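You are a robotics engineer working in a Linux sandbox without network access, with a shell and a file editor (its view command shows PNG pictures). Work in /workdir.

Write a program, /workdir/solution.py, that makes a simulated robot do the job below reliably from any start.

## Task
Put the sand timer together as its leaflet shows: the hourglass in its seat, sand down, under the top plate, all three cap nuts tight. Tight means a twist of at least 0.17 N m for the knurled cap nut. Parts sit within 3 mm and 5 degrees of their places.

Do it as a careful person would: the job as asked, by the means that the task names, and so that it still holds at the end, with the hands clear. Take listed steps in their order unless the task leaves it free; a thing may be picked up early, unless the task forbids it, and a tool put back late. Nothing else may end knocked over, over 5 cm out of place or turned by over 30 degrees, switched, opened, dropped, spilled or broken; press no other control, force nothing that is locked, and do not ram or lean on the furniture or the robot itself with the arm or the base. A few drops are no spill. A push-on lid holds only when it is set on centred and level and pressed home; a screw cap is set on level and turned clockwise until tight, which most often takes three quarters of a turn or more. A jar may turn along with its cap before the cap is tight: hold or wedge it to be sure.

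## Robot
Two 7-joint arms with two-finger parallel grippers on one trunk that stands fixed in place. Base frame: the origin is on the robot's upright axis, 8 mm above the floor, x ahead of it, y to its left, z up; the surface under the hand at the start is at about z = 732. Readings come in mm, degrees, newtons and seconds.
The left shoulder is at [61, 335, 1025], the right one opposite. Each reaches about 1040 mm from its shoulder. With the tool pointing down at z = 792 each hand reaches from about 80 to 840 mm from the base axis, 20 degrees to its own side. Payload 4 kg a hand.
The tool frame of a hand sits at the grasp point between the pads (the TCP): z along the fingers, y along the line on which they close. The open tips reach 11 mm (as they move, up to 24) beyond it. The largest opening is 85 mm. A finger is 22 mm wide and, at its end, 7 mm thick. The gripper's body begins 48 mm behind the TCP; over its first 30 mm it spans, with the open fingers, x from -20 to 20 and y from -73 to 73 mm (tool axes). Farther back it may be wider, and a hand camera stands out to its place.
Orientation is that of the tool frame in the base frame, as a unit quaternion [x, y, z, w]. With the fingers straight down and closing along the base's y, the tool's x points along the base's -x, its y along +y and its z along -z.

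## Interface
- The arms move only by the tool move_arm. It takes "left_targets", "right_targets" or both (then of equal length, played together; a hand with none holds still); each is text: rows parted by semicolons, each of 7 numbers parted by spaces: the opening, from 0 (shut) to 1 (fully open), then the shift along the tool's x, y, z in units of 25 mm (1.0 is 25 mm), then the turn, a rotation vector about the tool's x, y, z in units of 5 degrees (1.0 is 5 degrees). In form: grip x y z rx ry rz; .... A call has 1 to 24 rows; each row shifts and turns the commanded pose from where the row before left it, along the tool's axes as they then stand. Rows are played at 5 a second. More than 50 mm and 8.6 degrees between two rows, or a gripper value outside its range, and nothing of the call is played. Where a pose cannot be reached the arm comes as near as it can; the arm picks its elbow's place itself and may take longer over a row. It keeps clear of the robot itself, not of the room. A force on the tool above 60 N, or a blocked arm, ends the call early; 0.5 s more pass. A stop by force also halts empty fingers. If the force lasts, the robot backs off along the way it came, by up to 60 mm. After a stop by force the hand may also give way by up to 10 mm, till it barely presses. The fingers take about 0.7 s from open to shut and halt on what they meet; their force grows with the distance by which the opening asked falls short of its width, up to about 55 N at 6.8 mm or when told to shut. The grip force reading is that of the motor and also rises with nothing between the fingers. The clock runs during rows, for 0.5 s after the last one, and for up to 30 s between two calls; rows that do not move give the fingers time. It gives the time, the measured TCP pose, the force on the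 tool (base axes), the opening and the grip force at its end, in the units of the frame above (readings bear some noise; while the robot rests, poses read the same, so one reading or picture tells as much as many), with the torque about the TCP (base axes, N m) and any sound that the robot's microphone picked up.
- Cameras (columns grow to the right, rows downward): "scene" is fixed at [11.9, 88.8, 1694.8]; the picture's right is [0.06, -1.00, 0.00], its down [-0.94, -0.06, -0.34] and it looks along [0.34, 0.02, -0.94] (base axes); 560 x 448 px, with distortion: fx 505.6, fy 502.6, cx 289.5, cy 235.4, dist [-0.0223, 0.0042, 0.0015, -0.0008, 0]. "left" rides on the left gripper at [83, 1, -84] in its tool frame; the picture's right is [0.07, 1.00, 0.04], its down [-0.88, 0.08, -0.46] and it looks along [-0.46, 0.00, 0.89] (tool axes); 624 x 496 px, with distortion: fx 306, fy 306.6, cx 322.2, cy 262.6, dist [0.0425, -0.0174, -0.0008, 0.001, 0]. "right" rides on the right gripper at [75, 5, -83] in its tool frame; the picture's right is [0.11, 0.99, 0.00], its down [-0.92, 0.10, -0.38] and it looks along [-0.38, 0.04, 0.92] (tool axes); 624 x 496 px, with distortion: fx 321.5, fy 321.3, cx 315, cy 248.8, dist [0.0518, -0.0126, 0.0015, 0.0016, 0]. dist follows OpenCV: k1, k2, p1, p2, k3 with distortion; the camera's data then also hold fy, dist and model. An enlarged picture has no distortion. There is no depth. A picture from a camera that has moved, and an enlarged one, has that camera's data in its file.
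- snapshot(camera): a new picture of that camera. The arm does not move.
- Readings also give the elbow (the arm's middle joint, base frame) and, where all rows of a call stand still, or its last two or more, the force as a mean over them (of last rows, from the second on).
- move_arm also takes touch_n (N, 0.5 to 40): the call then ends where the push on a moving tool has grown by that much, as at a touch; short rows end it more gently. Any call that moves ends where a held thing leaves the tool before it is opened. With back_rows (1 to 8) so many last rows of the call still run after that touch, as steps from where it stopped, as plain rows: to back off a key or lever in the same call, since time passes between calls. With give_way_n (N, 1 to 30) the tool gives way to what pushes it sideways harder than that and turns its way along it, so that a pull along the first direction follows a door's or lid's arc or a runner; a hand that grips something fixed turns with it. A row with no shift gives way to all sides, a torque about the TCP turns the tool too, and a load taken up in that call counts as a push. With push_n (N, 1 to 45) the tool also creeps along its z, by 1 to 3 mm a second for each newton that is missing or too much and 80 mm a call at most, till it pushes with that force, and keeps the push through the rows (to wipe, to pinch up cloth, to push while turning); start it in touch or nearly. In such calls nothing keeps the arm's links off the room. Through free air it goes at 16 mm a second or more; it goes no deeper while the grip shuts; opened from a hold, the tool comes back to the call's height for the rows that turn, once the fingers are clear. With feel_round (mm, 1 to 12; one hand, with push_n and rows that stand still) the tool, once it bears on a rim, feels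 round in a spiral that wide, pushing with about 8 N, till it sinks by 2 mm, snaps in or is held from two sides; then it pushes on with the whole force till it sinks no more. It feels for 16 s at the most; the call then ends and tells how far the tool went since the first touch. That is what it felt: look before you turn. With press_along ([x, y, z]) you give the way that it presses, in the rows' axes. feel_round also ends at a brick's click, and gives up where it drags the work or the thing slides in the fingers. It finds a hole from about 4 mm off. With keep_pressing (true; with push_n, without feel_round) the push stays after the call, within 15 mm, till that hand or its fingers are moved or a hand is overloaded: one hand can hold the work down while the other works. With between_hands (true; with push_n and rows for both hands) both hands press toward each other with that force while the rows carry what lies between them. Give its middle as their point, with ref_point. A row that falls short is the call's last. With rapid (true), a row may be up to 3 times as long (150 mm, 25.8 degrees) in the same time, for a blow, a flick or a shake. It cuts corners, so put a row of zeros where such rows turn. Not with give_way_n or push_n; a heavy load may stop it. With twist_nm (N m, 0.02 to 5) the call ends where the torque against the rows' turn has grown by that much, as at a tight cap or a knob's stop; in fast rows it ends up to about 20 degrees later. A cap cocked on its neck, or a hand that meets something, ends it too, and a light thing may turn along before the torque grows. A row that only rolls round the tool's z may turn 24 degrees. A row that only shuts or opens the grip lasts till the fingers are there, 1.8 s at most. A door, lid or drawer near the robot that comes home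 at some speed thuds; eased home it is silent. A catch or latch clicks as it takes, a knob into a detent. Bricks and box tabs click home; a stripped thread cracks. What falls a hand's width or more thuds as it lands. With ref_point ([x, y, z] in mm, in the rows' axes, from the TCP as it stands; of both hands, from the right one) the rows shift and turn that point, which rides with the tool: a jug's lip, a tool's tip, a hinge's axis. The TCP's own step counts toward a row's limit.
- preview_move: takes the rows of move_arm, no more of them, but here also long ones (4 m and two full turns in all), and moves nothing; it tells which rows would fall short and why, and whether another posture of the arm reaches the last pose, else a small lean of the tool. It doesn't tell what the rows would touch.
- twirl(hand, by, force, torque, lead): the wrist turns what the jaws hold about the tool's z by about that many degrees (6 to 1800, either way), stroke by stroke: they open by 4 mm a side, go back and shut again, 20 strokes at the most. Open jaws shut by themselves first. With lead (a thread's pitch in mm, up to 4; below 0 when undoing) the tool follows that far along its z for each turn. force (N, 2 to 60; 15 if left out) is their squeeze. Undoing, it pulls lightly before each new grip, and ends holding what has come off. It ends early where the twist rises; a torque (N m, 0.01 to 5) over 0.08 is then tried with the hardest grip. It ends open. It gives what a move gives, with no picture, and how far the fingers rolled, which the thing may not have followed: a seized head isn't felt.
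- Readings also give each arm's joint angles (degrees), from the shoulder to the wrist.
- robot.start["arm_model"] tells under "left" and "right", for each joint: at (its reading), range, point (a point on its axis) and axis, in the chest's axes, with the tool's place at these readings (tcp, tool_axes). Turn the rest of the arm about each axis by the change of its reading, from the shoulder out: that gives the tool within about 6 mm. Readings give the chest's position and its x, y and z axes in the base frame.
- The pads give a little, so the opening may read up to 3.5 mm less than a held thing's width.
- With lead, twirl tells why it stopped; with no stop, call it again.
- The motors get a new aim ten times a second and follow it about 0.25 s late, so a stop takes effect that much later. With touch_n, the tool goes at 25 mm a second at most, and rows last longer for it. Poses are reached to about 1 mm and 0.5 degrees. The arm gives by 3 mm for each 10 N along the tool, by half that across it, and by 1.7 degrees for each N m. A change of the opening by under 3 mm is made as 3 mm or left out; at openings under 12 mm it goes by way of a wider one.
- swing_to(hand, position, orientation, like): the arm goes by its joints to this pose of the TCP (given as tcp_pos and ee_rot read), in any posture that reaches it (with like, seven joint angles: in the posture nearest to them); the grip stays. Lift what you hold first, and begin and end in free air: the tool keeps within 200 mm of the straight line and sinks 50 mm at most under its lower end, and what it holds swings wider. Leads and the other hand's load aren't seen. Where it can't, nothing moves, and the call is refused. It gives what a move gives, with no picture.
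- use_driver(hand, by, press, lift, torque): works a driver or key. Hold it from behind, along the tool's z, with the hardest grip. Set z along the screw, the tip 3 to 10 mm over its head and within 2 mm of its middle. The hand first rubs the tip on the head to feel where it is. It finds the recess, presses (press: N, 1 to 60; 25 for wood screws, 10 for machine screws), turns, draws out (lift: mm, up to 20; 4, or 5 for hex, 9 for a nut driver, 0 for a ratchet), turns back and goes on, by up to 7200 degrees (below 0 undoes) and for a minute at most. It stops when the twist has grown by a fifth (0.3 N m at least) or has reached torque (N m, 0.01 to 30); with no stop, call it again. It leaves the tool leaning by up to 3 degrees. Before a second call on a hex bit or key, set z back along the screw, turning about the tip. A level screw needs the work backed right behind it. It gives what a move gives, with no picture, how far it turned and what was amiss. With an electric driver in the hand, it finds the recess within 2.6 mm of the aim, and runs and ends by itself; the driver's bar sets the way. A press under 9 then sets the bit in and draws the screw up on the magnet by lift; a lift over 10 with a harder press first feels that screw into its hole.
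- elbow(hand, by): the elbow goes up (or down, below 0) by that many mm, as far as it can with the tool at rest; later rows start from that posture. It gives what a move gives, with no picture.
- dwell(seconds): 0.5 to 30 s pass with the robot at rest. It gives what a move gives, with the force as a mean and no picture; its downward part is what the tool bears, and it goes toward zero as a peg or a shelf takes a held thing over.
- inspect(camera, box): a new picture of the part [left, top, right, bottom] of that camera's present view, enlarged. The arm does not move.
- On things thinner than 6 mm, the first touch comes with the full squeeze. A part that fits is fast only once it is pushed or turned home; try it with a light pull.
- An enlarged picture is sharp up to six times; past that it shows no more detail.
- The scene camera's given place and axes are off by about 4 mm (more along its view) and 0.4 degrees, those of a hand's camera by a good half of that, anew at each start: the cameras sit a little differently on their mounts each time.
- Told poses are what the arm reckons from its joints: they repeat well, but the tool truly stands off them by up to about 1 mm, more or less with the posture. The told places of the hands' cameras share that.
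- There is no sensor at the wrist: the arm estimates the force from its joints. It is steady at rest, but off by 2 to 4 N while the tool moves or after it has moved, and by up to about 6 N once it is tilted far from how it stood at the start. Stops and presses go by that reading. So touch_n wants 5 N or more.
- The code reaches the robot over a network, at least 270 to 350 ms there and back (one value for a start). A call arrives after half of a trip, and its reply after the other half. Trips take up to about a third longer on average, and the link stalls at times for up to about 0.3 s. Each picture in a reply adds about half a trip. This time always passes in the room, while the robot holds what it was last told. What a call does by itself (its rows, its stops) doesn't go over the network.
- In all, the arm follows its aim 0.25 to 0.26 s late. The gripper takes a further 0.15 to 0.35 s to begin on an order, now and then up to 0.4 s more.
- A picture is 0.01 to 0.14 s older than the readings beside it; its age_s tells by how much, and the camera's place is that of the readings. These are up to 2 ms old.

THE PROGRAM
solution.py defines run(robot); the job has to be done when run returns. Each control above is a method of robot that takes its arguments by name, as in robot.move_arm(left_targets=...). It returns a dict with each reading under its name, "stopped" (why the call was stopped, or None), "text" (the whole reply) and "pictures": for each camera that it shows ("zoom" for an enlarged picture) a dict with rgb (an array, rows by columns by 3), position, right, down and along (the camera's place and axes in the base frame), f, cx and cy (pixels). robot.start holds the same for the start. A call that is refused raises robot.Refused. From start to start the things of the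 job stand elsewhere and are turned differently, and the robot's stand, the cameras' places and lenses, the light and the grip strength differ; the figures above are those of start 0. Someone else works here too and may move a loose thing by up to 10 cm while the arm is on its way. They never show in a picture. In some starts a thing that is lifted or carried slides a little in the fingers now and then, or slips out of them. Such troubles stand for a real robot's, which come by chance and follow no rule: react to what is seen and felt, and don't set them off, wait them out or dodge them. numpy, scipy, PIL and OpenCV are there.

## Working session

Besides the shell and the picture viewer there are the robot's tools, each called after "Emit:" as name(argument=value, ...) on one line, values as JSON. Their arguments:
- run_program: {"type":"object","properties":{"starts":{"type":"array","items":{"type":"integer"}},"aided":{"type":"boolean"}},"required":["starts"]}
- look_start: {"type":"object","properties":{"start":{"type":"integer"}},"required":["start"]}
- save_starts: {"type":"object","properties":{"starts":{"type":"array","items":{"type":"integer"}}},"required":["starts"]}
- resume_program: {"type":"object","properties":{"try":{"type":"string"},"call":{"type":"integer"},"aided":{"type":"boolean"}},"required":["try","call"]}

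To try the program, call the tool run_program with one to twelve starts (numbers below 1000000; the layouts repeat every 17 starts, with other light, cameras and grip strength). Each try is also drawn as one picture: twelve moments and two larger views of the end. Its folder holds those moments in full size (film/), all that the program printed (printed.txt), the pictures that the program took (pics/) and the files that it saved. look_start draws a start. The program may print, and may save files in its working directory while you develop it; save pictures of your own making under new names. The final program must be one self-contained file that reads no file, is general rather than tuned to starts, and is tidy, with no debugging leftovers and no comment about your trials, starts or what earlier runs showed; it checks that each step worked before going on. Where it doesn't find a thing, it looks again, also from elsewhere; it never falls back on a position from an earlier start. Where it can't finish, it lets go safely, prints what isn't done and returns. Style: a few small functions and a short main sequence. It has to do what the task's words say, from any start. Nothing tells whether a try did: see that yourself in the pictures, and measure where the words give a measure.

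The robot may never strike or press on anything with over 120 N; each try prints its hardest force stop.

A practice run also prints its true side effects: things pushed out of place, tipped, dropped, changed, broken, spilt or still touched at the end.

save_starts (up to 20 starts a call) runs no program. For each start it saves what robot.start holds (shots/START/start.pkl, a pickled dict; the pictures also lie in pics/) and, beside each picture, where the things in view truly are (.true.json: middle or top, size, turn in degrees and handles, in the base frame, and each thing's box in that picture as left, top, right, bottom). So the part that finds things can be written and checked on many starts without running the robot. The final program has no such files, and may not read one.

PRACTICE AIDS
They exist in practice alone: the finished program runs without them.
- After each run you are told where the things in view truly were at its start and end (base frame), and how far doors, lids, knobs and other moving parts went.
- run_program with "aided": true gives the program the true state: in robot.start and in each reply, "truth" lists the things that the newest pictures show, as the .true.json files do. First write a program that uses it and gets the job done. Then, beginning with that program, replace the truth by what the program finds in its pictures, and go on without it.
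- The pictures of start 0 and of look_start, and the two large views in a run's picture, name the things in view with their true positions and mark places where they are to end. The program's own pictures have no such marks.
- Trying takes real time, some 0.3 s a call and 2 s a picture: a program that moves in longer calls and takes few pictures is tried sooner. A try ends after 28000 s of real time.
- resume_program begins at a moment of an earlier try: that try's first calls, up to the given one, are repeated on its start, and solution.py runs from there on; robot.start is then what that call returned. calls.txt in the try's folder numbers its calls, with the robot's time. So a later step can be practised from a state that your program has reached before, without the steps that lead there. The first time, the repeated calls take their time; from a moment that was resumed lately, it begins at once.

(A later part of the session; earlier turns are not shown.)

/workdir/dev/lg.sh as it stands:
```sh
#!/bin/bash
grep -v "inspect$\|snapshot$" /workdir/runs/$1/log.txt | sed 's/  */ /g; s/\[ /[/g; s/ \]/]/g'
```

```bash
cd /workdir; for s in 5 10; do echo == $s; dev/lg.sh 025_start$s | grep "PRINT\|FOUND\|TRUTH\|EXAM" | uniq | cut -c1-330; dev/lg.sh 025_start$s | grep -v ERR| grep -m1 -B14 -A8 "PRINT.*out of reach" | cut -c1-300; done
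```

```text
== 5
 FOUND ('fra', [443.0, -185.0, 824.0], [0.0, 0.0, 1.0]) ('hou', [542.0, -361.0, 810.0], [0.0, 0.0, 1.0]) ('top', [446.0, -37.0, 753.0], [0.0, 0.0, 1.0]) ('cap', [416.0, -324.0, 755.0], [0.0, 0.0, 1.0]) ('cap', [293.0, -197.0, 755.0], [0.0, 0.0, 1.0]) ('cap', [335.0, -177.0, 755.0], [0.0, 0.0, 1.0])
 TRUTH ('frame', [442.0, -185.0, 826.0], 0) ('glass', [541.0, -360.0, 812.0], 0) ('plate', [449.0, -30.0, 754.0], 0) ('p nut', [291.0, -196.0, 756.0], 0) ('p nut', [334.0, -176.0, 756.0], 0) ('p nut', [415.0, -323.0, 756.0], 0)
 EXAM hourglass up 1 [540.05 -360. 810.96] axis [0. 0. 1.] 0.97 0.96 0.21 0.04 0.00 0.03 0.01 0.04 0.34 0.03 0.04 0.00 0.05 0.19
PRINT Trouble: TEST DROP of the hourglass at 4/23 [501. -294. 936.].
 FOUND ('fra', [442.0, -185.0, 826.0], [0.0, 0.0, 1.0]) ('hou', [500.0, -291.0, 812.0], [0.0, 0.0, 1.0]) ('top', [445.0, -36.0, 755.0], [0.0, 0.0, 1.0]) ('cap', [415.0, -324.0, 757.0], [0.0, 0.0, 1.0]) ('cap', [334.0, -176.0, 757.0], [0.0, 0.0, 1.0]) ('cap', [291.0, -196.0, 757.0], [0.0, 0.0, 1.0])
 TRUTH ('frame', [442.0, -185.0, 826.0], 0) ('glass', [500.0, -291.0, 812.0], 0) ('plate', [449.0, -30.0, 754.0], 0) ('p nut', [291.0, -196.0, 756.0], 0) ('p nut', [334.0, -176.0, 756.0], 0) ('p nut', [415.0, -323.0, 756.0], 0)
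 EXAM hourglass up 1 [499.62 -291.15 812.23] axis [0. 0. 1.] 1.00 1.00 0.23 0.01 0.05 0.00 0.01 0.01 0.34 0.02 0.01 0.02 0.00 0.07
PRINT Trouble: the right arm did not arrive: stopped in row 6 (right hand): the held thing left the tool; the commanded pose is now the measured one.
 FOUND ('fra', [442.0, -185.0, 826.0], [0.0, 0.0, 1.0]) ('hou', [501.0, -292.0, 812.0], [0.0, 0.0, 1.0]) ('top', [445.0, -36.0, 755.0], [0.0, 0.0, 1.0]) ('cap', [415.0, -324.0, 757.0], [0.0, 0.0, 1.0]) ('cap', [334.0, -176.0, 757.0], [0.0, 0.0, 1.0]) ('cap', [291.0, -196.0, 757.0], [0.0, 0.0, 1.0])
 TRUTH ('frame', [442.0, -185.0, 826.0], 0) ('glass', [501.0, -291.0, 812.0], 0) ('plate', [449.0, -30.0, 754.0], 0) ('p nut', [291.0, -196.0, 756.0], 0) ('p nut', [334.0, -176.0, 756.0], 0) ('p nut', [415.0, -323.0, 756.0], 0)
 EXAM hourglass up 1 [500.74 -291.61 812.23] axis [0. 0. 1.] 1.00 1.00 0.22 0.01 0.05 0.00 0.01 0.03 0.35 0.01 0.01 0.03 0.00 0.07
PRINT Trouble: the right arm did not arrive: stopped in row 1 (right hand): the held thing left the tool; the commanded pose is now the measured one.
 FOUND ('fra', [442.0, -185.0, 826.0], [0.0, 0.0, 1.0]) ('hou', [501.0, -293.0, 812.0], [0.0, 0.0, 1.0]) ('top', [445.0, -36.0, 755.0], [0.0, 0.0, 1.0]) ('cap', [415.0, -324.0, 757.0], [0.0, 0.0, 1.0]) ('cap', [334.0, -176.0, 757.0], [0.0, 0.0, 1.0]) ('cap', [291.0, -196.0, 757.0], [0.0, 0.0, 1.0])
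 TRUTH ('frame', [442.0, -185.0, 826.0], 0) ('glass', [501.0, -293.0, 812.0], 0) ('plate', [449.0, -30.0, 754.0], 0) ('p nut', [291.0, -196.0, 756.0], 0) ('p nut', [334.0, -176.0, 756.0], 0) ('p nut', [415.0, -323.0, 756.0], 0)
 EXAM hourglass up 1 [499.96 -292.95 812.23] axis [0. 0. 1.] 1.00 1.00 0.21 0.01 0.00 0.00 0.01 0.02 0.35 0.02 0.01 0.02 0.00 0.06
 EXAM top plate up 1 [445.29 -37.37 754.68] axis [0. 0. 1.] 1.00 0.09 0.04 0.18 0.03 0.18 0.01 0.17 0.03 0.15 0.03 0.18 0.02 0.17 bore 0.000
PRINT Trouble: TEST DROP of the top plate at 4/22 [396. -61. 873.].
 FOUND ('fra', [443.0, -186.0, 826.0], [0.0, 0.0, 1.0]) ('top', [447.0, -37.0, 755.0], [0.0, 0.0, 1.0]) ('cap', [415.0, -324.0, 757.0], [0.0, 0.0, 1.0]) ('cap', [291.0, -196.0, 757.0], [0.0, 0.0, 1.0]) ('cap', [334.0, -176.0, 757.0], [0.0, 0.0, 1.0])
 TRUTH ('frame', [442.0, -186.0, 826.0], 0) ('glass', [443.0, -186.0, 824.0], 0) ('plate', [451.0, -31.0, 754.0], 0) ('p nut', [291.0, -196.0, 756.0], 0) ('p nut', [334.0, -176.0, 756.0], 0) ('p nut', [415.0, -323.0, 756.0], 0)
 EXAM top plate up 1 [446.53 -37.75 754.68] axis [0. 0. 1.] 1.00 0.09 0.04 0.16 0.03 0.17 0.03 0.17 0.04 0.14 0.04 0.16 0.01 0.17 bore 0.000
 EXAM cap nut up 1 [414.61 -323.37 756.54] axis [0. 0. 1.] 1.00 1.00 0.47 0.47 0.43 0.34 0.45 0.45 0.52 0.44 0.42 0.48 0.44 0.50 bore 0.000
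PRINT Trouble: TEST DROP of the cap nut at 1/19 [418. -315. 852.].
 FOUND ('fra', [443.0, -186.0, 826.0], [0.0, 0.0, 1.0]) ('cap', [291.0, -196.0, 757.0], [0.0, 0.0, 1.0]) ('cap', [334.0, -177.0, 757.0], [0.0, 0.0, 1.0]) ('cap', [399.0, -289.0, 759.0], [0.7, -0.72, 0.0])
 TRUTH ('frame', [442.0, -186.0, 826.0], 0) ('glass', [442.0, -186.0, 824.0], 0) ('plate', [447.0, -180.0, 890.0], 0) ('p nut', [291.0, -196.0, 756.0], 0) ('p nut', [334.0, -176.0, 756.0], 0) ('p nut', [398.0, -289.0, 759.0], 90)
 EXAM cap nut up 1 [290.69 -196.21 756.54] axis [0. 0. 1.] 0.95 0.93 0.68 0.68 0.71 0.61 0.52 0.55 0.65 0.77 0.62 0.53 0.45 0.56 bore 0.000
 EXAM cap nut up 1 [309.47 -79.48 756.54] axis [-0. -0. 1.] 1.00 1.00 0.44 0.52 0.41 0.39 0.41 0.48 0.40 0.53 0.48 0.49 0.48 0.43 bore 0.000
PRINT Trouble: TEST DROP of the cap nut at 4/20 [330. -102. 883.].
 FOUND ('fra', [443.0, -186.0, 826.0], [0.0, 0.0, 1.0]) ('cap', [323.0, -96.0, 757.0], [0.0, 0.0, 1.0]) ('cap', [400.0, -289.0, 759.0], [0.09, -1.0, 0.0]) ('cap', [334.0, -176.0, 757.0], [0.0, 0.0, 1.0])
 TRUTH ('frame', [442.0, -186.0, 826.0], 0) ('glass', [442.0, -186.0, 824.0], 0) ('plate', [447.0, -180.0, 890.0], 0) ('p nut', [323.0, -97.0, 756.0], 0) ('p nut', [334.0, -176.0, 756.0], 0) ('p nut', [398.0, -289.0, 759.0], 90)
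 EXAM cap nut up 1 [322.8 -97.03 756.54] axis [0. 0. 1.] 1.00 1.00 0.50 0.51 0.48 0.47 0.48 0.46 0.55 0.50 0.44 0.51 0.41 0.41 bore 0.000
PRINT Trouble: TEST DROP of the cap nut at 5/18 [343. -117. 914.].
 FOUND ('fra', [443.0, -186.0, 826.0], [0.0, 0.0, 1.0]) ('cap', [349.0, -97.0, 757.0], [0.0, 0.0, 1.0]) ('cap', [399.0, -290.0, 759.0], [0.01, -1.0, 0.0]) ('cap', [334.0, -177.0, 757.0], [0.0, 0.0, 1.0])
 TRUTH ('frame', [442.0, -186.0, 826.0], 0) ('glass', [442.0, -186.0, 824.0], 0) ('plate', [447.0, -180.0, 890.0], 0) ('p nut', [350.0, -97.0, 759.0], 90) ('p nut', [334.0, -176.0, 756.0], 0) ('p nut', [398.0, -289.0, 759.0], 90)
 EXAM cap nut up 0 [349.86 -97.04 758.94] axis [0.54 0.84 0.] 0.49 0.49 0.35 0.61 0.71 0.62 0.37 0.29 0.35 0.45 0.98 0.51 0.29 0.29 bore 1.000
PRINT Trouble: the right arm did not arrive: out of reach.
PRINT Not done: fit and tighten nut 1, fit and tighten nut 2, fit and tighten nut 3.
441 pick>creep r t863 [369.0, -66.9, 812.1] h57.7 l-29.9 F [1.7, 1.2, 0.2] w 38.1 0.1 q7 -14.4 ez 1250.0
 FIT cap nut 1 q1.00 d [0. -0.03 0.63] [-0.54 0. -0.] at [345.86 -103.28 758.94] -120.0 s0.981
443 pick>creep r t866 [364.2, -74.5, 793.4] h56.8 l-30.0 F [1.5, -0.2, 1.4] w 38.1 0.1 q7 -15.9 ez 1245.0
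444 pick>creep r t867 [361.0, -80.4, 782.5] h56.9 l-30.0 F [1.9, -0.6, 1.9] w 38.1 0.0 q7 -15.9 ez 1241.0
445 pick>creep r t869 [359.2, -83.0, 777.5] h57.4 l-30.1 F [1.6, 0.4, 2.0] w 38.1 0.1 q7 -16.0 ez 1239.9
446 pick>jaws r t871 [359.2, -82.8, 777.6] h57.4 l-30.0 F [1.7, 0.5, 2.0] w 20.1 80.2 q7 -16.0 ez 1239.9
447 pick r t873 [370.4, -65.3, 821.3] h57.4 l-30.0 F [-1.3, -0.5, 0.4] w 20.1 79.4 q7 -14.0 ez 1254.0
448 set_down>free_spot>reaches preview_move every row is in reach
449 set_down>travel r t880 [352.6, -2.5, 815.1] h7.7 l59.7 F [1.5, 1.0, 1.1] w 20.1 79.8 q7 -10.1 ez 1281.0
450 set_down>creep r t882 [351.3, -2.6, 791.8] h7.8 l60.0 F [1.4, 0.6, 2.1] w 20.1 79.8 q7 -13.7 ez 1254.1
451 set_down>feel r t886 [351.8, -2.3, 773.5] h7.7 l60.2 F [1.4, 1.2, 3.9] w 20.1 79.7 q7 -16.8 ez 1231.9 stopped in row 14 (right hand): TOUCH 
 FEEL [-16.67 -0.24 10.] [-0.03 0.27 -0.15]
452 set_down>let_go>jaws r t887 [351.9, -2.3, 773.5] h7.7 l60.2 F [1.3, 1.3, 3.7] w 31.6 0.0 q7 -16.7 ez 1231.9
453 set_down>let_go r t891 [280.1, -11.4, 814.7] h7.7 l60.2 F [4.2, 2.2, 1.0] w 31.6 0.1 q7 -9.0 ez 1275.9 right hand out of reach, approached as far as the arm can: row 12 (row 12: the arm would meet the robot's body; short by 8.0 mm and 0.0 degrees)
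PRINT Trouble: the right arm did not arrive: out of reach.
454 withdraw>make_safe>let_go>jaws r t892 [280.2, -11.5, 814.6] h7.7 l60.2 F [4.1, 2.1, 1.1] w 42.5 0.1 q7 -9.0 ez 1274.9
455 withdraw>make_safe>let_go r t893 [280.2, -11.5, 814.6] h7.7 l60.2 F [4.1, 2.0, 1.0] w 42.5 0.1 q7 -9.0 ez 1274.9 right hand out of reach, approached as far as the arm can: row 1 (row 1: the arm would meet the robot's body; short by 8.0 mm and 0.0 degrees)
PRINT Trouble: the right arm did not arrive: out of reach.
456 withdraw>make_safe>let_go>jaws r t895 [280.2, -11.5, 814.6] h7.7 l60.2 F [4.3, 2.2, 0.8] w 53.6 0.0 q7 -9.0 ez 1274.9
457 withdraw>make_safe>let_go r t896 [280.2, -11.5, 814.6] h7.7 l60.2 F [4.2, 2.0, 1.0] w 53.6 0.1 q7 -9.0 ez 1274.9 right hand out of reach, approached as far as the arm can: row 1 (row 1: the arm would meet the robot's body; short by 8.0 mm and 0.0 degrees)
PRINT Trouble: the right arm did not arrive: out of reach.
458 withdraw>make_safe>let_go>jaws r t898 [280.2, -11.5, 814.6] h7.7 l60.2 F [4.3, 2.2, 1.0] w 64.5 0.0 q7 -9.0 ez 1274.9
459 withdraw>make_safe>let_go r t899 [280.2, -11.5, 814.6] h7.7 l60.2 F [4.2, 2.1, 1.1] w 64.5 0.1 q7 -9.0 ez 1274.9 right hand out of reach, approached as far as the arm can: row 1 (row 1: the arm would meet the robot's body; short by 8.0 mm and 0.0 degrees)
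== 10
 FOUND ('fra', [509.0, 89.0, 817.0], [0.0, 0.0, 1.0]) ('hou', [440.0, -33.0, 803.0], [0.0, 0.0, 1.0]) ('top', [344.0, -121.0, 746.0], [0.0, 0.0, 1.0]) ('cap', [371.0, 134.0, 747.0], [0.0, 0.0, 1.0]) ('cap', [540.0, -79.0, 747.0], [0.0, 0.0, 1.0]) ('cap', [458.0, 281.0, 747.0], [0.0, 0.0, 1.0])
 TRUTH ('frame', [510.0, 90.0, 820.0], 0) ('glass', [441.0, -32.0, 805.0], 0) ('plate', [337.0, -121.0, 747.0], 0) ('p nut', [458.0, 282.0, 749.0], 0) ('p nut', [372.0, 135.0, 749.0], 0) ('p nut', [541.0, -79.0, 749.0], 0)
 EXAM hourglass up 1 [440.39 -31.73 803.72] axis [0. 0. 1.] 1.00 1.00 0.05 0.00 0.00 0.03 0.34 0.04 0.00 0.02 0.00 0.03 0.20 0.12
PRINT Trouble: TEST DROP of the hourglass at 9/26 [436. 49. 933.].
 FOUND ('fra', [509.0, 90.0, 820.0], [0.0, 0.0, 1.0]) ('hou', [442.0, 41.0, 805.0], [0.0, 0.0, 1.0]) ('top', [344.0, -121.0, 747.0], [0.0, 0.0, 1.0]) ('cap', [372.0, 135.0, 749.0], [0.0, 0.0, 1.0]) ('cap', [540.0, -79.0, 749.0], [0.0, 0.0, 1.0]) ('cap', [459.0, 282.0, 749.0], [0.0, 0.0, 1.0])
 TRUTH ('frame', [510.0, 90.0, 820.0], 0) ('glass', [442.0, 41.0, 805.0], 0) ('plate', [337.0, -121.0, 747.0], 0) ('p nut', [458.0, 282.0, 749.0], 0) ('p nut', [372.0, 135.0, 749.0], 0) ('p nut', [541.0, -79.0, 749.0], 0)
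 EXAM hourglass up 1 [442.2 41.47 805.21] axis [0. 0. 1.] 1.00 1.00 0.06 0.00 0.06 0.02 0.28 0.36 0.00 0.01 0.00 0.00 0.17 0.22
 EXAM top plate up 1 [344.78 -120.76 746.95] axis [0. 0. 1.] 1.00 0.08 0.03 0.20 0.04 0.15 0.13 0.17 0.02 0.19 0.04 0.13 0.13 0.11 bore 0.000
PRINT Trouble: TEST DROP of the top plate at 23/36 [409. 70. 955.].
 FOUND ('fra', [510.0, 89.0, 820.0], [0.0, 0.0, 1.0]) ('top', [317.0, 110.0, 747.0], [0.0, 0.0, 1.0]) ('cap', [371.0, 135.0, 749.0], [0.0, 0.0, 1.0]) ('cap', [540.0, -79.0, 749.0], [0.0, 0.0, 1.0]) ('cap', [459.0, 282.0, 749.0], [0.0, 0.0, 1.0])
 TRUTH ('frame', [510.0, 89.0, 820.0], 0) ('glass', [510.0, 89.0, 818.0], 0) ('plate', [317.0, 117.0, 747.0], 0) ('p nut', [458.0, 282.0, 749.0], 0) ('p nut', [372.0, 135.0, 749.0], 0) ('p nut', [541.0, -79.0, 749.0], 0)
 EXAM top plate up 1 [317.79 109.16 746.95] axis [0. 0. 1.] 1.00 0.26 0.11 0.06 0.12 0.05 0.16 0.15 0.16 0.13 0.19 0.05 0.16 0.19 bore 0.000
 EXAM cap nut up 1 [371.59 134.36 748.84] axis [0. 0. 1.] 1.00 1.00 0.49 0.46 0.49 0.54 0.55 0.54 0.49 0.39 0.38 0.52 0.40 0.46 bore 0.000
PRINT Trouble: TEST DROP of the cap nut at 17/20 [491. 122. 954.].
 FOUND ('fra', [510.0, 89.0, 820.0], [0.0, 0.0, 1.0]) ('cap', [540.0, -79.0, 749.0], [0.0, 0.0, 1.0]) ('cap', [434.0, 162.0, 749.0], [0.0, 0.0, 1.0]) ('cap', [459.0, 282.0, 749.0], [0.0, 0.0, 1.0])
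 TRUTH ('frame', [510.0, 89.0, 820.0], 0) ('glass', [510.0, 89.0, 818.0], 0) ('plate', [518.0, 90.0, 884.0], 0) ('p nut', [458.0, 282.0, 749.0], 0) ('p nut', [434.0, 161.0, 749.0], 0) ('p nut', [541.0, -79.0, 749.0], 0)
 EXAM cap nut up 1 [540.93 -78.6 748.84] axis [0. 0. 1.] 1.00 1.00 0.47 0.47 0.46 0.52 0.52 0.53 0.44 0.55 0.47 0.49 0.45 0.46 bore 0.000
PRINT Trouble: TEST DROP of the cap nut at 14/21 [503. 20. 956.].
 FOUND ('fra', [510.0, 89.0, 820.0], [0.0, 0.0, 1.0]) ('cap', [505.0, -2.0, 749.0], [0.0, 0.0, 1.0]) ('cap', [434.0, 162.0, 749.0], [0.0, 0.0, 1.0]) ('cap', [459.0, 282.0, 749.0], [0.0, 0.0, 1.0])
 TRUTH ('frame', [510.0, 89.0, 820.0], 0) ('glass', [510.0, 89.0, 818.0], 0) ('plate', [518.0, 90.0, 884.0], 0) ('p nut', [458.0, 282.0, 749.0], 0) ('p nut', [434.0, 161.0, 749.0], 0) ('p nut', [506.0, -1.0, 749.0], 180)
 EXAM cap nut up -1 [505.45 -1.51 748.84] axis [0. -0. -1.] 1.00 1.00 0.48 0.45 0.43 0.51 0.56 0.54 0.52 0.48 0.45 0.52 0.52 0.50 bore 1.000
 EXAM cap nut up 0 [424.49 -77.57 751.27] axis [0.45 0.89 -0.] 1.00 0.51 0.22 0.62 0.72 0.72 0.33 0.32 0.32 1.00 1.00 0.48 0.31 0.40 bore 1.000
 EXAM cap nut up 0 [390.69 -41.34 751.27] axis [0.48 0.88 -0.] 1.00 0.52 0.36 0.69 0.73 0.66 0.36 0.43 0.35 0.48 1.00 1.00 0.35 0.27 bore 1.000
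 EXAM cap nut up 0 [371.53 -80.88 751.27] axis [0.56 0.83 -0.] 1.00 0.49 0.36 0.71 0.66 0.63 0.30 0.26 0.29 0.50 1.00 0.52 0.29 0.26 bore 1.000
 EXAM cap nut up 0 [345.17 -117.64 751.27] axis [0.6 0.8 -0.] 1.00 0.54 0.26 0.70 0.70 0.66 0.31 0.34 0.45 1.00 1.00 0.44 0.34 0.40 bore 1.000
 EXAM cap nut up 0 [330. -160.03 751.27] axis [0.66 0.75 -0.] 1.00 0.48 0.35 0.73 0.70 0.46 0.32 0.33 0.40 1.00 1.00 0.47 0.35 0.28 bore 1.000
PRINT Trouble: the cap nut could not be taken upright.
PRINT Trouble: the left arm did not arrive: out of reach.
PRINT Not done: fit and tighten nut 1, fit and tighten nut 2, fit and tighten nut 3.
408 pick>creep l t824 [342.9, -145.1, 774.1] h48.2 l-29.8 F [-0.7, 1.5, 1.1] w 38.4 0.0 q7 -76.6 ez 1273.0
409 pick>creep l t825 [340.8, -148.0, 769.4] h48.2 l-29.7 F [-1.1, 1.7, 0.2] w 38.4 0.1 q7 -76.2 ez 1270.9
410 pick>jaws l t827 [341.0, -147.8, 769.3] h48.3 l-29.8 F [-1.0, 1.5, 0.4] w 20.7 82.8 q7 -76.2 ez 1270.9
411 pick l t829 [355.5, -131.3, 813.6] h48.3 l-29.8 F [-1.7, -0.2, 0.1] w 20.7 82.7 q7 -76.7 ez 1298.1
412 set_down>free_spot>reaches preview_move every row is in reach
413 set_down>travel l t836 [373.8, -155.1, 805.1] h-16.2 l60.3 F [1.0, 0.6, 0.6] w 20.7 82.6 q7 -161.5 ez 1256.2
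414 set_down>creep l t838 [372.7, -153.8, 784.3] h-16.5 l60.1 F [0.1, 0.7, 0.3] w 20.7 83.0 q7 -164.0 ez 1239.1
415 set_down>feel l t842 [373.0, -154.7, 765.0] h-16.5 l60.4 F [1.1, 1.2, 2.2] w 20.7 82.4 q7 -166.1 ez 1219.1 stopped in row 16 (left hand): TOUCH t
 FEEL [-17.16 -0.55 10.07] [-0.05 0.21 0.19]
416 set_down>let_go>jaws l t844 [372.5, -154.3, 765.1] h-16.5 l60.2 F [1.8, 1.3, 2.3] w 31.9 0.0 q7 -166.6 ez 1219.9
417 set_down>let_go l t847 [297.1, -131.9, 809.4] h-16.5 l60.3 F [1.3, 0.0, -0.1] w 31.9 0.2 q7 -167.6 ez 1259.1
PRINT Trouble: the cap nut could not be taken upright.
418 withdraw>make_safe>let_go>jaws l t848 [297.4, -132.0, 809.4] h-16.4 l60.2 F [1.6, -0.1, -0.1] w 43.1 0.1 q7 -167.6 ez 1259.1
419 withdraw>make_safe>let_go l t851 [259.6, -121.0, 832.6] h-16.5 l60.3 F [0.9, 0.5, 1.9] w 43.1 0.0 q7 -167.3 ez 1278.1 left hand out of reach, approached as far as the arm can: row 7 (row 7: the arm would meet the robot's body; short by 7.0 mm and 0.0 degrees)
PRINT Trouble: the left arm did not arrive: out of reach.
420 withdraw>make_safe>let_go>jaws l t852 [259.7, -121.0, 832.4] h-16.4 l60.2 F [1.0, 0.4, 1.9] w 54.0 0.0 q7 -167.3 ez 1278.1
421 withdraw>make_safe>let_go l t853 [259.7, -121.0, 832.4] h-16.4 l60.2 F [0.9, 0.6, 1.9] w 54.0 0.1 q7 -167.3 ez 1278.1 left hand out of reach, approached as far as the arm can: row 1 (row 1: the arm would meet the robot's body; short by 8.0 mm and 0.0 degrees)
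PRINT Trouble: the left arm did not arrive: out of reach.
422 withdraw>make_safe>let_go>jaws l t855 [259.7, -121.0, 832.4] h-16.4 l60.2 F [0.9, 0.5, 1.9] w 65.2 0.0 q7 -167.3 ez 1278.1
423 withdraw>make_safe>let_go l t856 [259.7, -121.0, 832.4] h-16.4 l60.2 F [1.0, 0.5, 1.8] w 65.2 0.0 q7 -167.3 ez 1278.1 left hand out of reach, approached as far as the arm can: row 1 (row 1: the arm would meet the robot's body; short by 8.0 mm and 0.0 degrees)
PRINT Trouble: the left arm did not arrive: out of reach.
424 withdraw>make_safe>let_go>jaws l t858 [259.7, -121.0, 832.4] h-16.4 l60.2 F [1.0, 0.4, 1.9] w 76.0 0.1 q7 -167.3 ez 1278.1
425 withdraw>make_safe>let_go l t859 [259.7, -121.0, 832.4] h-16.4 l60.2 F [0.8, 0.5, 2.0] w 76.0 0.0 q7 -167.3 ez 1278.1 left hand out of reach, approached as far as the arm can: row 1 (row 1: the arm would meet the robot's body; short by 8.0 mm and 0.0 degrees)
```

```bash
cd /workdir; dev/lg.sh 025_start10 | sed -n '/EXAM cap nut up -1/,/could not be taken/p' | grep "EXAM\|jaws\|preview" | cut -c1-250; echo; dev/lg.sh 025_start2 | grep "PRINT\|FOUND\|TRUTH\|EXAM" | uniq | cut -c1-300 | head -42
```

```text
 EXAM cap nut up -1 [505.45 -1.51 748.84] axis [0. -0. -1.] 1.00 1.00 0.48 0.45 0.43 0.51 0.56 0.54 0.52 0.48 0.45 0.52 0.52 0.50 bore 1.000
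305 plan_grasp>reaches preview_move every row is in reach
314 pick>jaws l t612 [498.0, -15.1, 764.6] h59.5 l60.1 F [-0.3, -4.0, 0.0] w 20.7 82.8 q7 -125.5 ez 1100.1
316 set_down>free_spot>reaches preview_move every row is in reach
321 set_down>let_go>jaws l t631 [422.9, -94.3, 767.0] h-117.8 l-29.6 F [0.4, -1.7, 0.3] w 31.2 0.1 q7 30.6 ez 1188.9
 EXAM cap nut up 0 [424.49 -77.57 751.27] axis [0.45 0.89 -0.] 1.00 0.51 0.22 0.62 0.72 0.72 0.33 0.32 0.32 1.00 1.00 0.48 0.31 0.40 bore 1.000
325 plan_grasp>reaches preview_move every row is in reach
334 pick>jaws l t661 [426.9, -72.9, 770.0] h-116.7 l-0.1 F [-0.5, -0.1, 1.1] w 20.7 82.9 q7 37.1 ez 1252.0
336 set_down>free_spot>reaches preview_move every row is in reach
340 set_down>let_go>jaws l t673 [393.1, -36.4, 769.9] h-118.3 l-0.2 F [-1.2, -0.1, 1.5] w 31.9 0.1 q7 33.5 ez 1277.0
 EXAM cap nut up 0 [390.69 -41.34 751.27] axis [0.48 0.88 -0.] 1.00 0.52 0.36 0.69 0.73 0.66 0.36 0.43 0.35 0.48 1.00 1.00 0.35 0.27 bore 1.000
344 plan_grasp>reaches preview_move every row is in reach
353 pick>jaws l t701 [393.8, -36.5, 770.4] h-118.7 l0.1 F [-0.4, -0.7, 1.9] w 20.7 83.3 q7 34.9 ez 1277.9
355 set_down>free_spot>reaches preview_move every row is in reach
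359 set_down>let_go>jaws l t713 [373.5, -75.5, 770.4] h-122.9 l-0.1 F [0.3, -0.6, 0.6] w 31.9 0.0 q7 35.4 ez 1267.0
 EXAM cap nut up 0 [371.53 -80.88 751.27] axis [0.56 0.83 -0.] 1.00 0.49 0.36 0.71 0.66 0.63 0.30 0.26 0.29 0.50 1.00 0.52 0.29 0.26 bore 1.000
363 plan_grasp>reaches preview_move every row is in reach
372 pick>jaws l t742 [375.6, -76.2, 770.2] h-124.9 l0.0 F [0.0, -0.5, 1.0] w 20.7 82.3 q7 37.3 ez 1267.0
374 set_down>free_spot>reaches preview_move every row is in reach
378 set_down>let_go>jaws l t754 [353.9, -115.9, 770.0] h-127.1 l-0.1 F [0.6, 0.0, 1.8] w 31.9 0.1 q7 36.2 ez 1254.9
 EXAM cap nut up 0 [345.17 -117.64 751.27] axis [0.6 0.8 -0.] 1.00 0.54 0.26 0.70 0.70 0.66 0.31 0.34 0.45 1.00 1.00 0.44 0.34 0.40 bore 1.000
382 plan_grasp>reaches preview_move every row is in reach
391 pick>jaws l t784 [348.2, -112.4, 769.5] h-127.0 l-0.2 F [0.3, -0.3, 0.8] w 20.3 82.5 q7 35.8 ez 1259.1
393 set_down>free_spot>reaches preview_move every row is in reach
397 set_down>let_go>jaws l t796 [334.2, -155.2, 769.6] h-131.5 l0.0 F [-0.8, 0.3, 1.4] w 31.2 0.1 q7 38.8 ez 1241.8
 EXAM cap nut up 0 [330. -160.03 751.27] axis [0.66 0.75 -0.] 1.00 0.48 0.35 0.73 0.70 0.46 0.32 0.33 0.40 1.00 1.00 0.47 0.35 0.28 bore 1.000
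401 plan_grasp>reaches preview_move every row is in reach
410 pick>jaws l t827 [341.0, -147.8, 769.3] h48.3 l-29.8 F [-1.0, 1.5, 0.4] w 20.7 82.8 q7 -76.2 ez 1270.9
412 set_down>free_spot>reaches preview_move every row is in reach
416 set_down>let_go>jaws l t844 [372.5, -154.3, 765.1] h-16.5 l60.2 F [1.8, 1.3, 2.3] w 31.9 0.0 q7 -166.6 ez 1219.9

 FOUND ('fra', [528.0, -165.0, 808.0], [0.0, 0.0, 1.0]) ('hou', [609.0, -17.0, 794.0], [0.0, 0.0, 1.0]) ('top', [508.0, 129.0, 737.0], [0.0, 0.0, 1.0]) ('cap', [358.0, -27.0, 739.0], [0.0, 0.0, 1.0]) ('cap', [418.0, -88.0, 739.0], [0.0, 0.0, 1.0]) ('cap', [430.0, -10.0, 739.0], [0.0, 0.0, 1.0])
 TRUTH ('frame', [527.0, -165.0, 807.0], 0) ('glass', [607.0, -18.0, 793.0], 0) ('plate', [514.0, 129.0, 736.0], 0) ('p nut', [357.0, -28.0, 738.0], 0) ('p nut', [429.0, -11.0, 738.0], 0) ('p nut', [417.0, -89.0, 738.0], 0)
 EXAM hourglass up 1 [607.04 -16.88 791.75] axis [0. 0. 1.] 1.00 0.99 0.03 0.26 0.05 0.00 0.00 0.00 0.01 0.33 0.01 0.00 0.00 0.00
PRINT Trouble: TEST DROP of the hourglass at 8/22 [581. -102. 918.].
 FOUND ('fra', [528.0, -164.0, 808.0], [0.0, 0.0, 1.0]) ('hou', [583.0, -103.0, 794.0], [0.0, 0.0, 1.0]) ('top', [507.0, 130.0, 737.0], [0.0, 0.0, 1.0]) ('cap', [430.0, -9.0, 739.0], [0.0, 0.0, 1.0]) ('cap', [417.0, -87.0, 739.0], [0.0, 0.0, 1.0]) ('cap', [358.0, -25.0, 739.0], [0.0, 0.0, 1.0])
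 TRUTH ('frame', [527.0, -165.0, 807.0], 0) ('glass', [582.0, -104.0, 793.0], 0) ('plate', [514.0, 129.0, 736.0], 0) ('p nut', [357.0, -28.0, 738.0], 0) ('p nut', [429.0, -11.0, 738.0], 0) ('p nut', [417.0, -89.0, 738.0], 0)
 EXAM hourglass up 1 [582. -102.57 793.76] axis [0. 0. 1.] 1.00 1.00 0.00 0.00 0.00 0.00 0.00 0.00 0.01 0.37 0.06 0.00 0.00 0.00
PRINT Trouble: the right arm did not arrive: stopped in row 5 (right hand): the held thing left the tool; the commanded pose is now the measured one.
 FOUND ('fra', [528.0, -164.0, 808.0], [0.0, 0.0, 1.0]) ('hou', [584.0, -103.0, 794.0], [0.0, 0.0, 1.0]) ('top', [507.0, 130.0, 737.0], [0.0, 0.0, 1.0]) ('cap', [417.0, -86.0, 739.0], [0.0, 0.0, 1.0]) ('cap', [430.0, -9.0, 739.0], [0.0, 0.0, 1.0]) ('cap', [358.0, -25.0, 739.0], [0.0, 0.0, 1.0])
 TRUTH ('frame', [527.0, -165.0, 807.0], 0) ('glass', [582.0, -105.0, 793.0], 0) ('plate', [514.0, 129.0, 736.0], 0) ('p nut', [357.0, -28.0, 738.0], 0) ('p nut', [429.0, -11.0, 738.0], 0) ('p nut', [417.0, -89.0, 738.0], 0)
 EXAM hourglass up 1 [582.49 -103.4 793.76] axis [0. 0. 1.] 0.99 0.99 0.00 0.00 0.00 0.00 0.00 0.00 0.01 0.33 0.00 0.00 0.00 0.00
 EXAM top plate up 1 [506.86 129.48 736.9] axis [0. 0. 1.] 1.00 1.00 0.02 0.19 0.04 0.18 0.03 0.14 0.02 0.21 0.02 0.18 0.04 0.16 bore 0.000
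PRINT Trouble: TEST DROP of the top plate at 10/34 [471. -25. 843.].
 FOUND ('fra', [528.0, -164.0, 808.0], [0.0, 0.0, 1.0]) ('top', [487.0, 0.0, 737.0], [0.0, 0.0, 1.0]) ('cap', [418.0, -87.0, 739.0], [0.0, 0.0, 1.0]) ('cap', [430.0, -9.0, 739.0], [0.0, 0.0, 1.0]) ('cap', [358.0, -25.0, 739.0], [0.0, 0.0, 1.0])
 TRUTH ('frame', [527.0, -165.0, 807.0], 0) ('glass', [527.0, -164.0, 805.0], 0) ('plate', [494.0, -2.0, 736.0], 0) ('p nut', [357.0, -28.0, 738.0], 0) ('p nut', [429.0, -11.0, 738.0], 0) ('p nut', [417.0, -89.0, 738.0], 0)
 EXAM top plate up 1 [486.54 -0.5 736.9] axis [0. 0. 1.] 1.00 1.00 0.01 0.15 0.04 0.19 0.03 0.18 0.02 0.17 0.04 0.20 0.03 0.19 bore 0.000
 EXAM cap nut up 1 [417.13 -87.76 738.74] axis [0. 0. 1.] 1.00 1.00 0.46 0.47 0.45 0.45 0.46 0.46 0.52 0.45 0.53 0.45 0.43 0.44 bore 0.000
PRINT Trouble: the right arm did not arrive: stopped in row 5 (right hand): the held thing left the tool; the commanded pose is now the measured one.
 FOUND ('fra', [528.0, -164.0, 808.0], [0.0, 0.0, 1.0]) ('cap', [430.0, -9.0, 739.0], [0.0, 0.0, 1.0]) ('cap', [418.0, -88.0, 739.0], [0.0, 0.0, 1.0]) ('cap', [358.0, -25.0, 739.0], [0.0, 0.0, 1.0])
 TRUTH ('frame', [527.0, -165.0, 807.0], 0) ('glass', [527.0, -164.0, 805.0], 0) ('plate', [519.0, -168.0, 870.0], 0) ('p nut', [357.0, -28.0, 738.0], 0) ('p nut', [429.0, -11.0, 738.0], 0) ('p nut', [417.0, -90.0, 738.0], 0)
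 EXAM cap nut up 1 [429.18 -10.27 738.74] axis [0. 0. 1.] 1.00 1.00 0.45 0.53 0.50 0.45 0.49 0.46 0.45 0.47 0.50 0.45 0.44 0.50 bore 0.000
PRINT Trouble: TEST DROP of the cap nut at 3/21 [446. -29. 856.].
 FOUND ('fra', [528.0, -164.0, 808.0], [0.0, 0.0, 1.0]) ('cap', [418.0, -88.0, 739.0], [0.0, 0.0, 1.0]) ('cap', [358.0, -25.0, 739.0], [0.0, 0.0, 1.0]) ('cap', [429.0, -12.0, 739.0], [0.0, 0.0, 1.0])
 TRUTH ('frame', [527.0, -165.0, 807.0], 0) ('glass', [527.0, -164.0, 805.0], 0) ('plate', [519.0, -168.0, 870.0], 0) ('p nut', [357.0, -28.0, 738.0], 0) ('p nut', [428.0, -14.0, 740.0], 90) ('p nut', [417.0, -90.0, 738.0], 0)
 EXAM cap nut up 1 [417.47 -89.09 738.74] axis [0. 0. 1.] 1.00 1.00 0.47 0.44 0.48 0.46 0.42 0.47 0.49 0.53 0.43 0.55 0.46 0.42 bore 0.000
PRINT Trouble: TEST DROP of the cap nut at 2/19 [423. -95. 868.].
 FOUND ('fra', [528.0, -164.0, 808.0], [0.0, 0.0, 1.0]) ('cap', [418.0, -87.0, 739.0], [0.0, 0.0, 1.0]) ('cap', [358.0, -25.0, 739.0], [0.0, 0.0, 1.0]) ('cap', [430.0, -12.0, 739.0], [0.0, 0.0, 1.0])
 TRUTH ('frame', [527.0, -165.0, 807.0], 0) ('glass', [527.0, -164.0, 805.0], 0) ('plate', [519.0, -168.0, 870.0], 0) ('p nut', [357.0, -28.0, 738.0], 0) ('p nut', [428.0, -14.0, 740.0], 90) ('p nut', [417.0, -89.0, 738.0], 0)
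 EXAM cap nut up 1 [418.06 -87.99 738.74] axis [0. 0. 1.] 1.00 1.00 0.45 0.42 0.48 0.47 0.51 0.44 0.49 0.50 0.48 0.43 0.46 0.52 bore 0.000
PRINT Trouble: TEST DROP of the cap nut at 15/19 [494. -179. 946.].
 FOUND ('fra', [528.0, -163.0, 808.0], [0.0, 0.0, 1.0]) ('cap', [351.0, -25.0, 739.0], [0.0, 0.0, 1.0]) ('cap', [429.0, -12.0, 739.0], [0.0, 0.0, 1.0]) MISSING
 TRUTH ('frame', [527.0, -165.0, 807.0], 0) ('glass', [527.0, -164.0, 805.0], 0) ('plate', [520.0, -167.0, 870.0], 0) ('p nut', [350.0, -27.0, 738.0], 0) ('p nut', [428.0, -14.0, 740.0], 90) ('p nut', [193.0, 331.0, 0.0], 90)
 FOUND ('fra', [528.0, -163.0, 808.0], [0.0, 0.0, 1.0]) ('cap', [351.0, -25.0, 739.0], [0.0, 0.0, 1.0]) ('cap', [429.0, -12.0, 739.0], [0.0, 0.0, 1.0]) MISSING
 TRUTH ('frame', [527.0, -165.0, 807.0], 0) ('glass', [527.0, -164.0, 805.0], 0) ('plate', [520.0, -167.0, 870.0], 0) ('p nut', [350.0, -27.0, 738.0], 0) ('p nut', [428.0, -14.0, 740.0], 90) ('p nut', [193.0, 331.0, 0.0], 90)
 EXAM cap nut up 1 [350.38 -25.73 738.74] axis [0. 0. 1.] 1.00 1.00 0.43 0.44 0.47 0.47 0.47 0.45 0.44 0.38 0.43 0.50 0.44 0.51 bore 0.000
PRINT Trouble: the cap nut is not where it was expected.
 FOUND ('fra', [528.0, -163.0, 808.0], [0.0, 0.0, 1.0]) ('cap', [429.0, -12.0, 739.0], [0.0, 0.0, 1.0]) ('cap', [532.0, 21.0, 739.0], [0.0, 0.0, 1.0]) MISSING
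 TRUTH ('frame', [527.0, -165.0, 807.0], 0) ('glass', [527.0, -164.0, 805.0], 0) ('plate', [520.0, -167.0, 870.0], 0) ('p nut', [531.0, 19.0, 738.0], 0) ('p nut', [428.0, -14.0, 740.0], 90) ('p nut', [193.0, 331.0, 0.0], 90)
 FOUND ('fra', [528.0, -163.0, 808.0], [0.0, 0.0, 1.0]) ('cap', [532.0, 21.0, 739.0], [0.0, 0.0, 1.0]) ('cap', [430.0, -12.0, 739.0], [0.0, 0.0, 1.0]) MISSING
 TRUTH ('frame', [527.0, -165.0, 807.0], 0) ('glass', [527.0, -164.0, 805.0], 0) ('plate', [520.0, -167.0, 870.0], 0) ('p nut', [531.0, 19.0, 738.0], 0) ('p nut', [428.0, -14.0, 740.0], 90) ('p nut', [193.0, 331.0, 0.0], 90)
 EXAM cap nut up 1 [531.06 20.14 738.74] axis [0. 0. 1.] 1.00 1.00 0.47 0.51 0.53 0.46 0.47 0.49 0.49 0.48 0.47 0.45 0.48 0.47 bore 0.000
 EXAM cap nut up 0 [428.79 -13.13 741.12] axis [-0.81 0.58 0.] 0.52 0.50 0.45 0.38 0.40 0.29 0.66 0.69 0.63 0.38 0.28 0.34 1.00 1.00 bore 1.000
```

```bash
cd /workdir; dev/lg.sh 025_start7 | grep "PRINT\|FOUND\|TRUTH\|EXAM" | uniq | cut -c1-300 | tail -n +7; dev/lg.sh 025_start7 | grep -B6 "PRINT.*not where" | cut -c1-200;  dev/lg.sh 025_start2 | grep -B6 "PRINT.*not where" | cut -c1-200; dev/lg.sh 025_start7 | grep rolled | cut -c1-220; dev/lg.sh 025_start2 | grep rolled | cut -c1-220
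```

```text
 TRUTH ('frame', [515.0, -144.0, 829.0], 0) ('glass', [423.0, -112.0, 813.0], 0) ('plate', [399.0, 62.0, 749.0], 0) ('p nut', [330.0, -183.0, 751.0], 0) ('p nut', [360.0, 168.0, 751.0], 0) ('p nut', [428.0, -238.0, 751.0], 0)
 EXAM hourglass up 1 [423.86 -111.87 813.45] axis [0. 0. 1.] 1.00 1.00 0.03 0.19 0.04 0.00 0.02 0.00 0.01 0.32 0.01 0.01 0.00 0.08
 EXAM top plate up 1 [395.17 70.24 749.11] axis [0. 0. 1.] 1.00 0.09 0.04 0.13 0.02 0.15 0.02 0.14 0.03 0.15 0.02 0.13 0.02 0.17 bore 0.000
PRINT Trouble: TEST DROP of the top plate at 9/32 [384. -44. 822.].
 FOUND ('fra', [516.0, -143.0, 829.0], [0.0, 0.0, 1.0]) ('top', [415.0, -32.0, 749.0], [0.0, 0.0, 1.0]) ('cap', [331.0, -183.0, 751.0], [0.0, 0.0, 1.0]) ('cap', [430.0, -238.0, 751.0], [0.0, 0.0, 1.0]) ('cap', [360.0, 169.0, 751.0], [0.0, 0.0, 1.0])
 TRUTH ('frame', [515.0, -144.0, 829.0], 0) ('glass', [515.0, -144.0, 827.0], 0) ('plate', [419.0, -41.0, 749.0], 0) ('p nut', [330.0, -183.0, 751.0], 0) ('p nut', [360.0, 168.0, 751.0], 0) ('p nut', [428.0, -238.0, 751.0], 0)
 EXAM top plate up 1 [415.13 -32.66 749.11] axis [0. 0. 1.] 1.00 0.09 0.03 0.14 0.02 0.18 0.03 0.17 0.04 0.12 0.02 0.12 0.02 0.18 bore 0.000
PRINT Trouble: the top plate is not where it was expected.
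 FOUND ('fra', [516.0, -143.0, 829.0], [0.0, 0.0, 1.0]) ('top', [367.0, 18.0, 749.0], [0.0, 0.0, 1.0]) ('cap', [331.0, -183.0, 751.0], [0.0, 0.0, 1.0]) ('cap', [430.0, -238.0, 751.0], [0.0, 0.0, 1.0]) ('cap', [360.0, 168.0, 751.0], [0.0, 0.0, 1.0])
 TRUTH ('frame', [515.0, -144.0, 829.0], 0) ('glass', [515.0, -144.0, 827.0], 0) ('plate', [371.0, 10.0, 749.0], 0) ('p nut', [330.0, -183.0, 751.0], 0) ('p nut', [360.0, 168.0, 751.0], 0) ('p nut', [428.0, -238.0, 751.0], 0)
 EXAM top plate up 1 [367.64 18.19 749.11] axis [0. 0. 1.] 1.00 0.09 0.04 0.13 0.02 0.14 0.02 0.15 0.04 0.12 0.02 0.13 0.02 0.18 bore 0.000
 EXAM cap nut up 1 [330.16 -182.98 751.19] axis [0. 0. 1.] 1.00 1.00 0.46 0.43 0.54 0.41 0.46 0.50 0.56 0.56 0.52 0.47 0.43 0.46 bore 0.000
PRINT Trouble: TEST DROP of the cap nut at 4/22 [365. -174. 866.].
 FOUND ('fra', [516.0, -143.0, 829.0], [0.0, 0.0, 1.0]) ('cap', [340.0, -180.0, 751.0], [0.0, 0.0, 1.0]) ('cap', [430.0, -238.0, 751.0], [0.0, 0.0, 1.0]) ('cap', [360.0, 168.0, 751.0], [0.0, 0.0, 1.0])
 TRUTH ('frame', [515.0, -144.0, 829.0], 0) ('glass', [515.0, -144.0, 827.0], 0) ('plate', [521.0, -150.0, 901.0], 0) ('p nut', [339.0, -180.0, 751.0], 0) ('p nut', [360.0, 168.0, 751.0], 0) ('p nut', [428.0, -238.0, 751.0], 0)
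 EXAM cap nut up 1 [338.91 -180.09 751.19] axis [0. 0. 1.] 1.00 1.00 0.47 0.45 0.43 0.37 0.41 0.47 0.48 0.50 0.51 0.41 0.40 0.45 bore 0.000
PRINT Trouble: TEST DROP of the cap nut at 2/22 [350. -178. 868.].
 FOUND ('fra', [516.0, -143.0, 829.0], [0.0, 0.0, 1.0]) ('cap', [343.0, -186.0, 751.0], [0.0, 0.0, 1.0]) ('cap', [430.0, -238.0, 751.0], [0.0, 0.0, 1.0]) ('cap', [360.0, 169.0, 751.0], [0.0, 0.0, 1.0])
 TRUTH ('frame', [515.0, -144.0, 829.0], 0) ('glass', [515.0, -144.0, 827.0], 0) ('plate', [521.0, -150.0, 901.0], 0) ('p nut', [342.0, -186.0, 751.0], 0) ('p nut', [360.0, 168.0, 751.0], 0) ('p nut', [428.0, -238.0, 751.0], 0)
 EXAM cap nut up 1 [342.31 -186.23 751.19] axis [0. 0. 1.] 1.00 1.00 0.45 0.46 0.43 0.41 0.46 0.50 0.49 0.56 0.50 0.44 0.35 0.43 bore 0.000
PRINT Trouble: TEST DROP of the cap nut at 8/21 [399. -172. 919.].
 FOUND ('fra', [516.0, -143.0, 829.0], [0.0, 0.0, 1.0]) ('cap', [402.0, -174.0, 751.0], [0.0, 0.0, 1.0]) ('cap', [430.0, -238.0, 751.0], [0.0, 0.0, 1.0]) ('cap', [360.0, 168.0, 751.0], [0.0, 0.0, 1.0])
 TRUTH ('frame', [515.0, -144.0, 829.0], 0) ('glass', [515.0, -144.0, 827.0], 0) ('plate', [521.0, -150.0, 901.0], 0) ('p nut', [401.0, -175.0, 751.0], 0) ('p nut', [360.0, 168.0, 751.0], 0) ('p nut', [428.0, -238.0, 751.0], 0)
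 EXAM cap nut up 1 [401.64 -174.42 751.19] axis [0. 0. 1.] 1.00 1.00 0.43 0.43 0.44 0.41 0.42 0.42 0.48 0.49 0.46 0.44 0.42 0.41 bore 0.000
 EXAM cap nut up 1 [428.84 -237.88 751.19] axis [0. 0. 1.] 1.00 1.00 0.44 0.44 0.42 0.42 0.46 0.44 0.49 0.44 0.44 0.44 0.44 0.40 bore 0.000
 EXAM cap nut up 1 [360.27 168. 751.19] axis [0. 0. 1.] 1.00 1.00 0.39 0.42 0.46 0.40 0.38 0.40 0.42 0.46 0.44 0.39 0.36 0.34 bore 0.000
PRINT The sand timer is assembled.
201 pick>creep r t396 [372.1, -31.6, 866.8] h-1.1 l0.0 F [0.5, -0.1, 0.8] w 39.2 0.0 q7 -67.5 ez 1375.0
202 pick>creep r t398 [372.3, -31.8, 847.3] h-1.1 l0.0 F [0.3, -0.2, 1.0] w 39.2 0.0 q7 -68.7 ez 1367.9
 ERR [1.01 0.08 1.14] [-0.11 0. -0.11]
203 pick>creep r t400 [371.2, -31.3, 809.1] h-1.1 l0.0 F [1.0, 0.3, 1.2] w 39.2 0.0 q7 -71.1 ez 1352.0
 ERR [-0.1 -0.39 -0.66] [-0.11 0. -0.11]
 FIT top plate 1 q0.02 d [4.19 0.33 0.] [0. 0. 6.19] at [410.93 -32.9 742.2] -175.1 s1.096
PRINT Trouble: the top plate is not where it was expected.
444 pick>jaws r t880 [350.2, -26.0, 757.7] h45.6 l0.6 F [-0.7, 1.8, 2.4] w 20.4 46.9 q7 -27.7 ez 1335.0
445 pick r t883 [349.9, -26.4, 807.2] h45.6 l0.5 F [-0.7, 1.9, 0.1] w 20.4 46.9 q7 -24.2 ez 1361.1
446 put_nut>travel r t889 [533.2, -124.3, 948.2] h-6.3 l0.7 F [0.1, 0.7, 1.7] w 19.9 47.0 q7 -37.9 ez 1377.1
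447 put_nut>mount>look r t891 [532.3, -124.5, 938.5] h-6.3 l0.7 F [-0.8, 1.2, 1.2] w 19.9 47.0 q7 -38.1 ez 1376.0
 FIT frame 1 q1.00 d [-0.87 -0.51 0.] [0. 0. 0.55] at [527.3 -163.3 730.8] -35.8 s0.969
 FIT cap nut held 1 q0.50 d [2.09 0.31 0.] [-0. 0. 0.] at [-2.83 -0.17 26.87] 173.7 s0.969
PRINT Trouble: the cap nut is not where it was expected.
436 tighten>screw r t913 [472.0, -152.0, 938.1] h-155.4 l0.1 F [0.4, 1.2, -0.1] w 34.4 0.1 q7 -151.0 ez 1378.1 fingers rolled: 900.0 strokes: 6
444 tighten>screw r t990 [471.1, -152.1, 935.9] h-156.1 l0.1 F [0.2, 0.0, 0.3] w 34.4 0.0 q7 -156.3 ez 1388.0 fingers rolled: 900.0 strokes: 6
452 tighten>screw r t1031 [471.8, -151.5, 934.2] h-25.1 l0.4 F [1.0, -0.4, 1.4] w 34.4 0.1 q7 -39.4 ez 1404.0 fingers rolled: 217.0 strokes: 4 stopped: the twist at the wrist rose to the torque asked for
453 tighten>screw r t1043 [470.5, -149.8, 934.4] h-35.4 l0.5 F [0.7, 0.5, -0.1] w 34.4 0.1 q7 -49.3 ez 1403.0 fingers rolled: 2.0 strokes: 2 stopped: the twist at the wrist rose to the torque asked for
509 tighten>screw r t1213 [542.8, -176.2, 939.2] h-139.8 l0.3 F [1.0, -0.2, 0.7] w 34.4 0.1 q7 -137.8 ez 1363.9 fingers rolled: 900.0 strokes: 6
517 tighten>screw r t1289 [543.1, -176.1, 936.1] h-139.5 l-0.0 F [1.6, -0.2, -0.4] w 34.4 0.0 q7 -137.0 ez 1363.1 fingers rolled: 900.0 strokes: 6
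525 tighten>screw r t1321 [543.4, -176.3, 936.1] h-125.3 l0.1 F [0.0, -0.5, -0.2] w 34.4 0.5 q7 -121.9 ez 1360.9 fingers rolled: 193.0 strokes: 3 stopped: the twist at the wrist rose to the torque asked for
526 tighten>screw r t1333 [543.2, -175.5, 936.3] h-127.5 l0.1 F [0.2, -0.8, -0.6] w 34.4 0.1 q7 -124.1 ez 1361.0 fingers rolled: 1.0 strokes: 2 stopped: the twist at the wrist rose to the torque asked for
584 tighten>screw r t1506 [529.2, -101.7, 938.5] h-158.9 l-0.3 F [0.9, -0.3, 0.2] w 34.0 0.3 q7 -165.3 ez 1354.9 fingers rolled: 860.0 strokes: 6
591 tighten>screw r t1580 [528.5, -101.8, 937.0] h-159.1 l-0.2 F [0.4, -0.5, 0.0] w 34.4 0.1 q7 -166.2 ez 1356.9 fingers rolled: 860.0 strokes: 6
598 tighten>screw r t1621 [529.1, -101.8, 934.9] h-95.6 l-0.3 F [0.7, 0.6, 0.7] w 34.4 0.2 q7 -109.6 ez 1369.0 fingers rolled: 281.0 strokes: 4 stopped: the twist at the wrist rose to the torque asked for
599 tighten>screw r t1634 [529.6, -102.1, 935.0] h-102.7 l-0.2 F [0.7, 0.5, 0.2] w 34.4 0.1 q7 -115.9 ez 1367.9 fingers rolled: 1.0 strokes: 2 stopped: the twist at the wrist rose to the torque asked for
554 tighten>screw r t1158 [531.7, -124.5, 905.3] h-156.9 l0.1 F [-0.7, 1.0, 1.3] w 30.8 0.1 q7 -160.5 ez 1352.8 fingers rolled: 870.0 strokes: 6
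561 tighten>screw r t1232 [532.1, -124.1, 904.3] h-156.7 l-0.4 F [0.0, 0.4, 1.6] w 30.8 0.1 q7 -158.5 ez 1351.9 fingers rolled: 870.0 strokes: 6
568 tighten>screw r t1298 [530.8, -122.4, 903.6] h-19.7 l1.1 F [-0.1, 0.8, 2.2] w 30.0 0.1 q7 -41.7 ez 1371.1 fingers rolled: 600.0 strokes: 6 stopped: the twist at the wrist rose to the torque asked for
569 tighten>screw r t1311 [531.9, -123.2, 903.6] h-26.2 l1.1 F [-0.7, 1.9, 2.2] w 30.8 0.1 q7 -47.2 ez 1370.1 fingers rolled: 1.0 strokes: 2 stopped: the twist at the wrist rose to the torque asked for
731 tighten>screw r t1725 [493.3, -177.6, 905.5] h-160.4 l0.5 F [-0.8, 1.8, 1.1] w 31.2 0.0 q7 -154.5 ez 1370.9 fingers rolled: 900.0 strokes: 6
739 tighten>screw r t1801 [492.5, -177.9, 904.9] h-160.3 l-0.0 F [0.8, 1.7, 0.6] w 31.2 0.1 q7 -153.6 ez 1373.0 fingers rolled: 900.0 strokes: 6
747 tighten>screw r t1858 [490.9, -176.8, 904.9] h-113.3 l0.0 F [-0.9, 1.0, 1.5] w 30.0 0.1 q7 -113.5 ez 1384.1 fingers rolled: 532.0 strokes: 5 stopped: the twist at the wrist rose to the torque asked for
748 tighten>screw r t1870 [491.5, -176.2, 905.5] h-119.1 l0.1 F [-0.2, 0.4, 0.3] w 30.8 0.1 q7 -118.8 ez 1382.0 fingers rolled: 1.0 strokes: 2 stopped: the twist at the wrist rose to the torque asked for
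```

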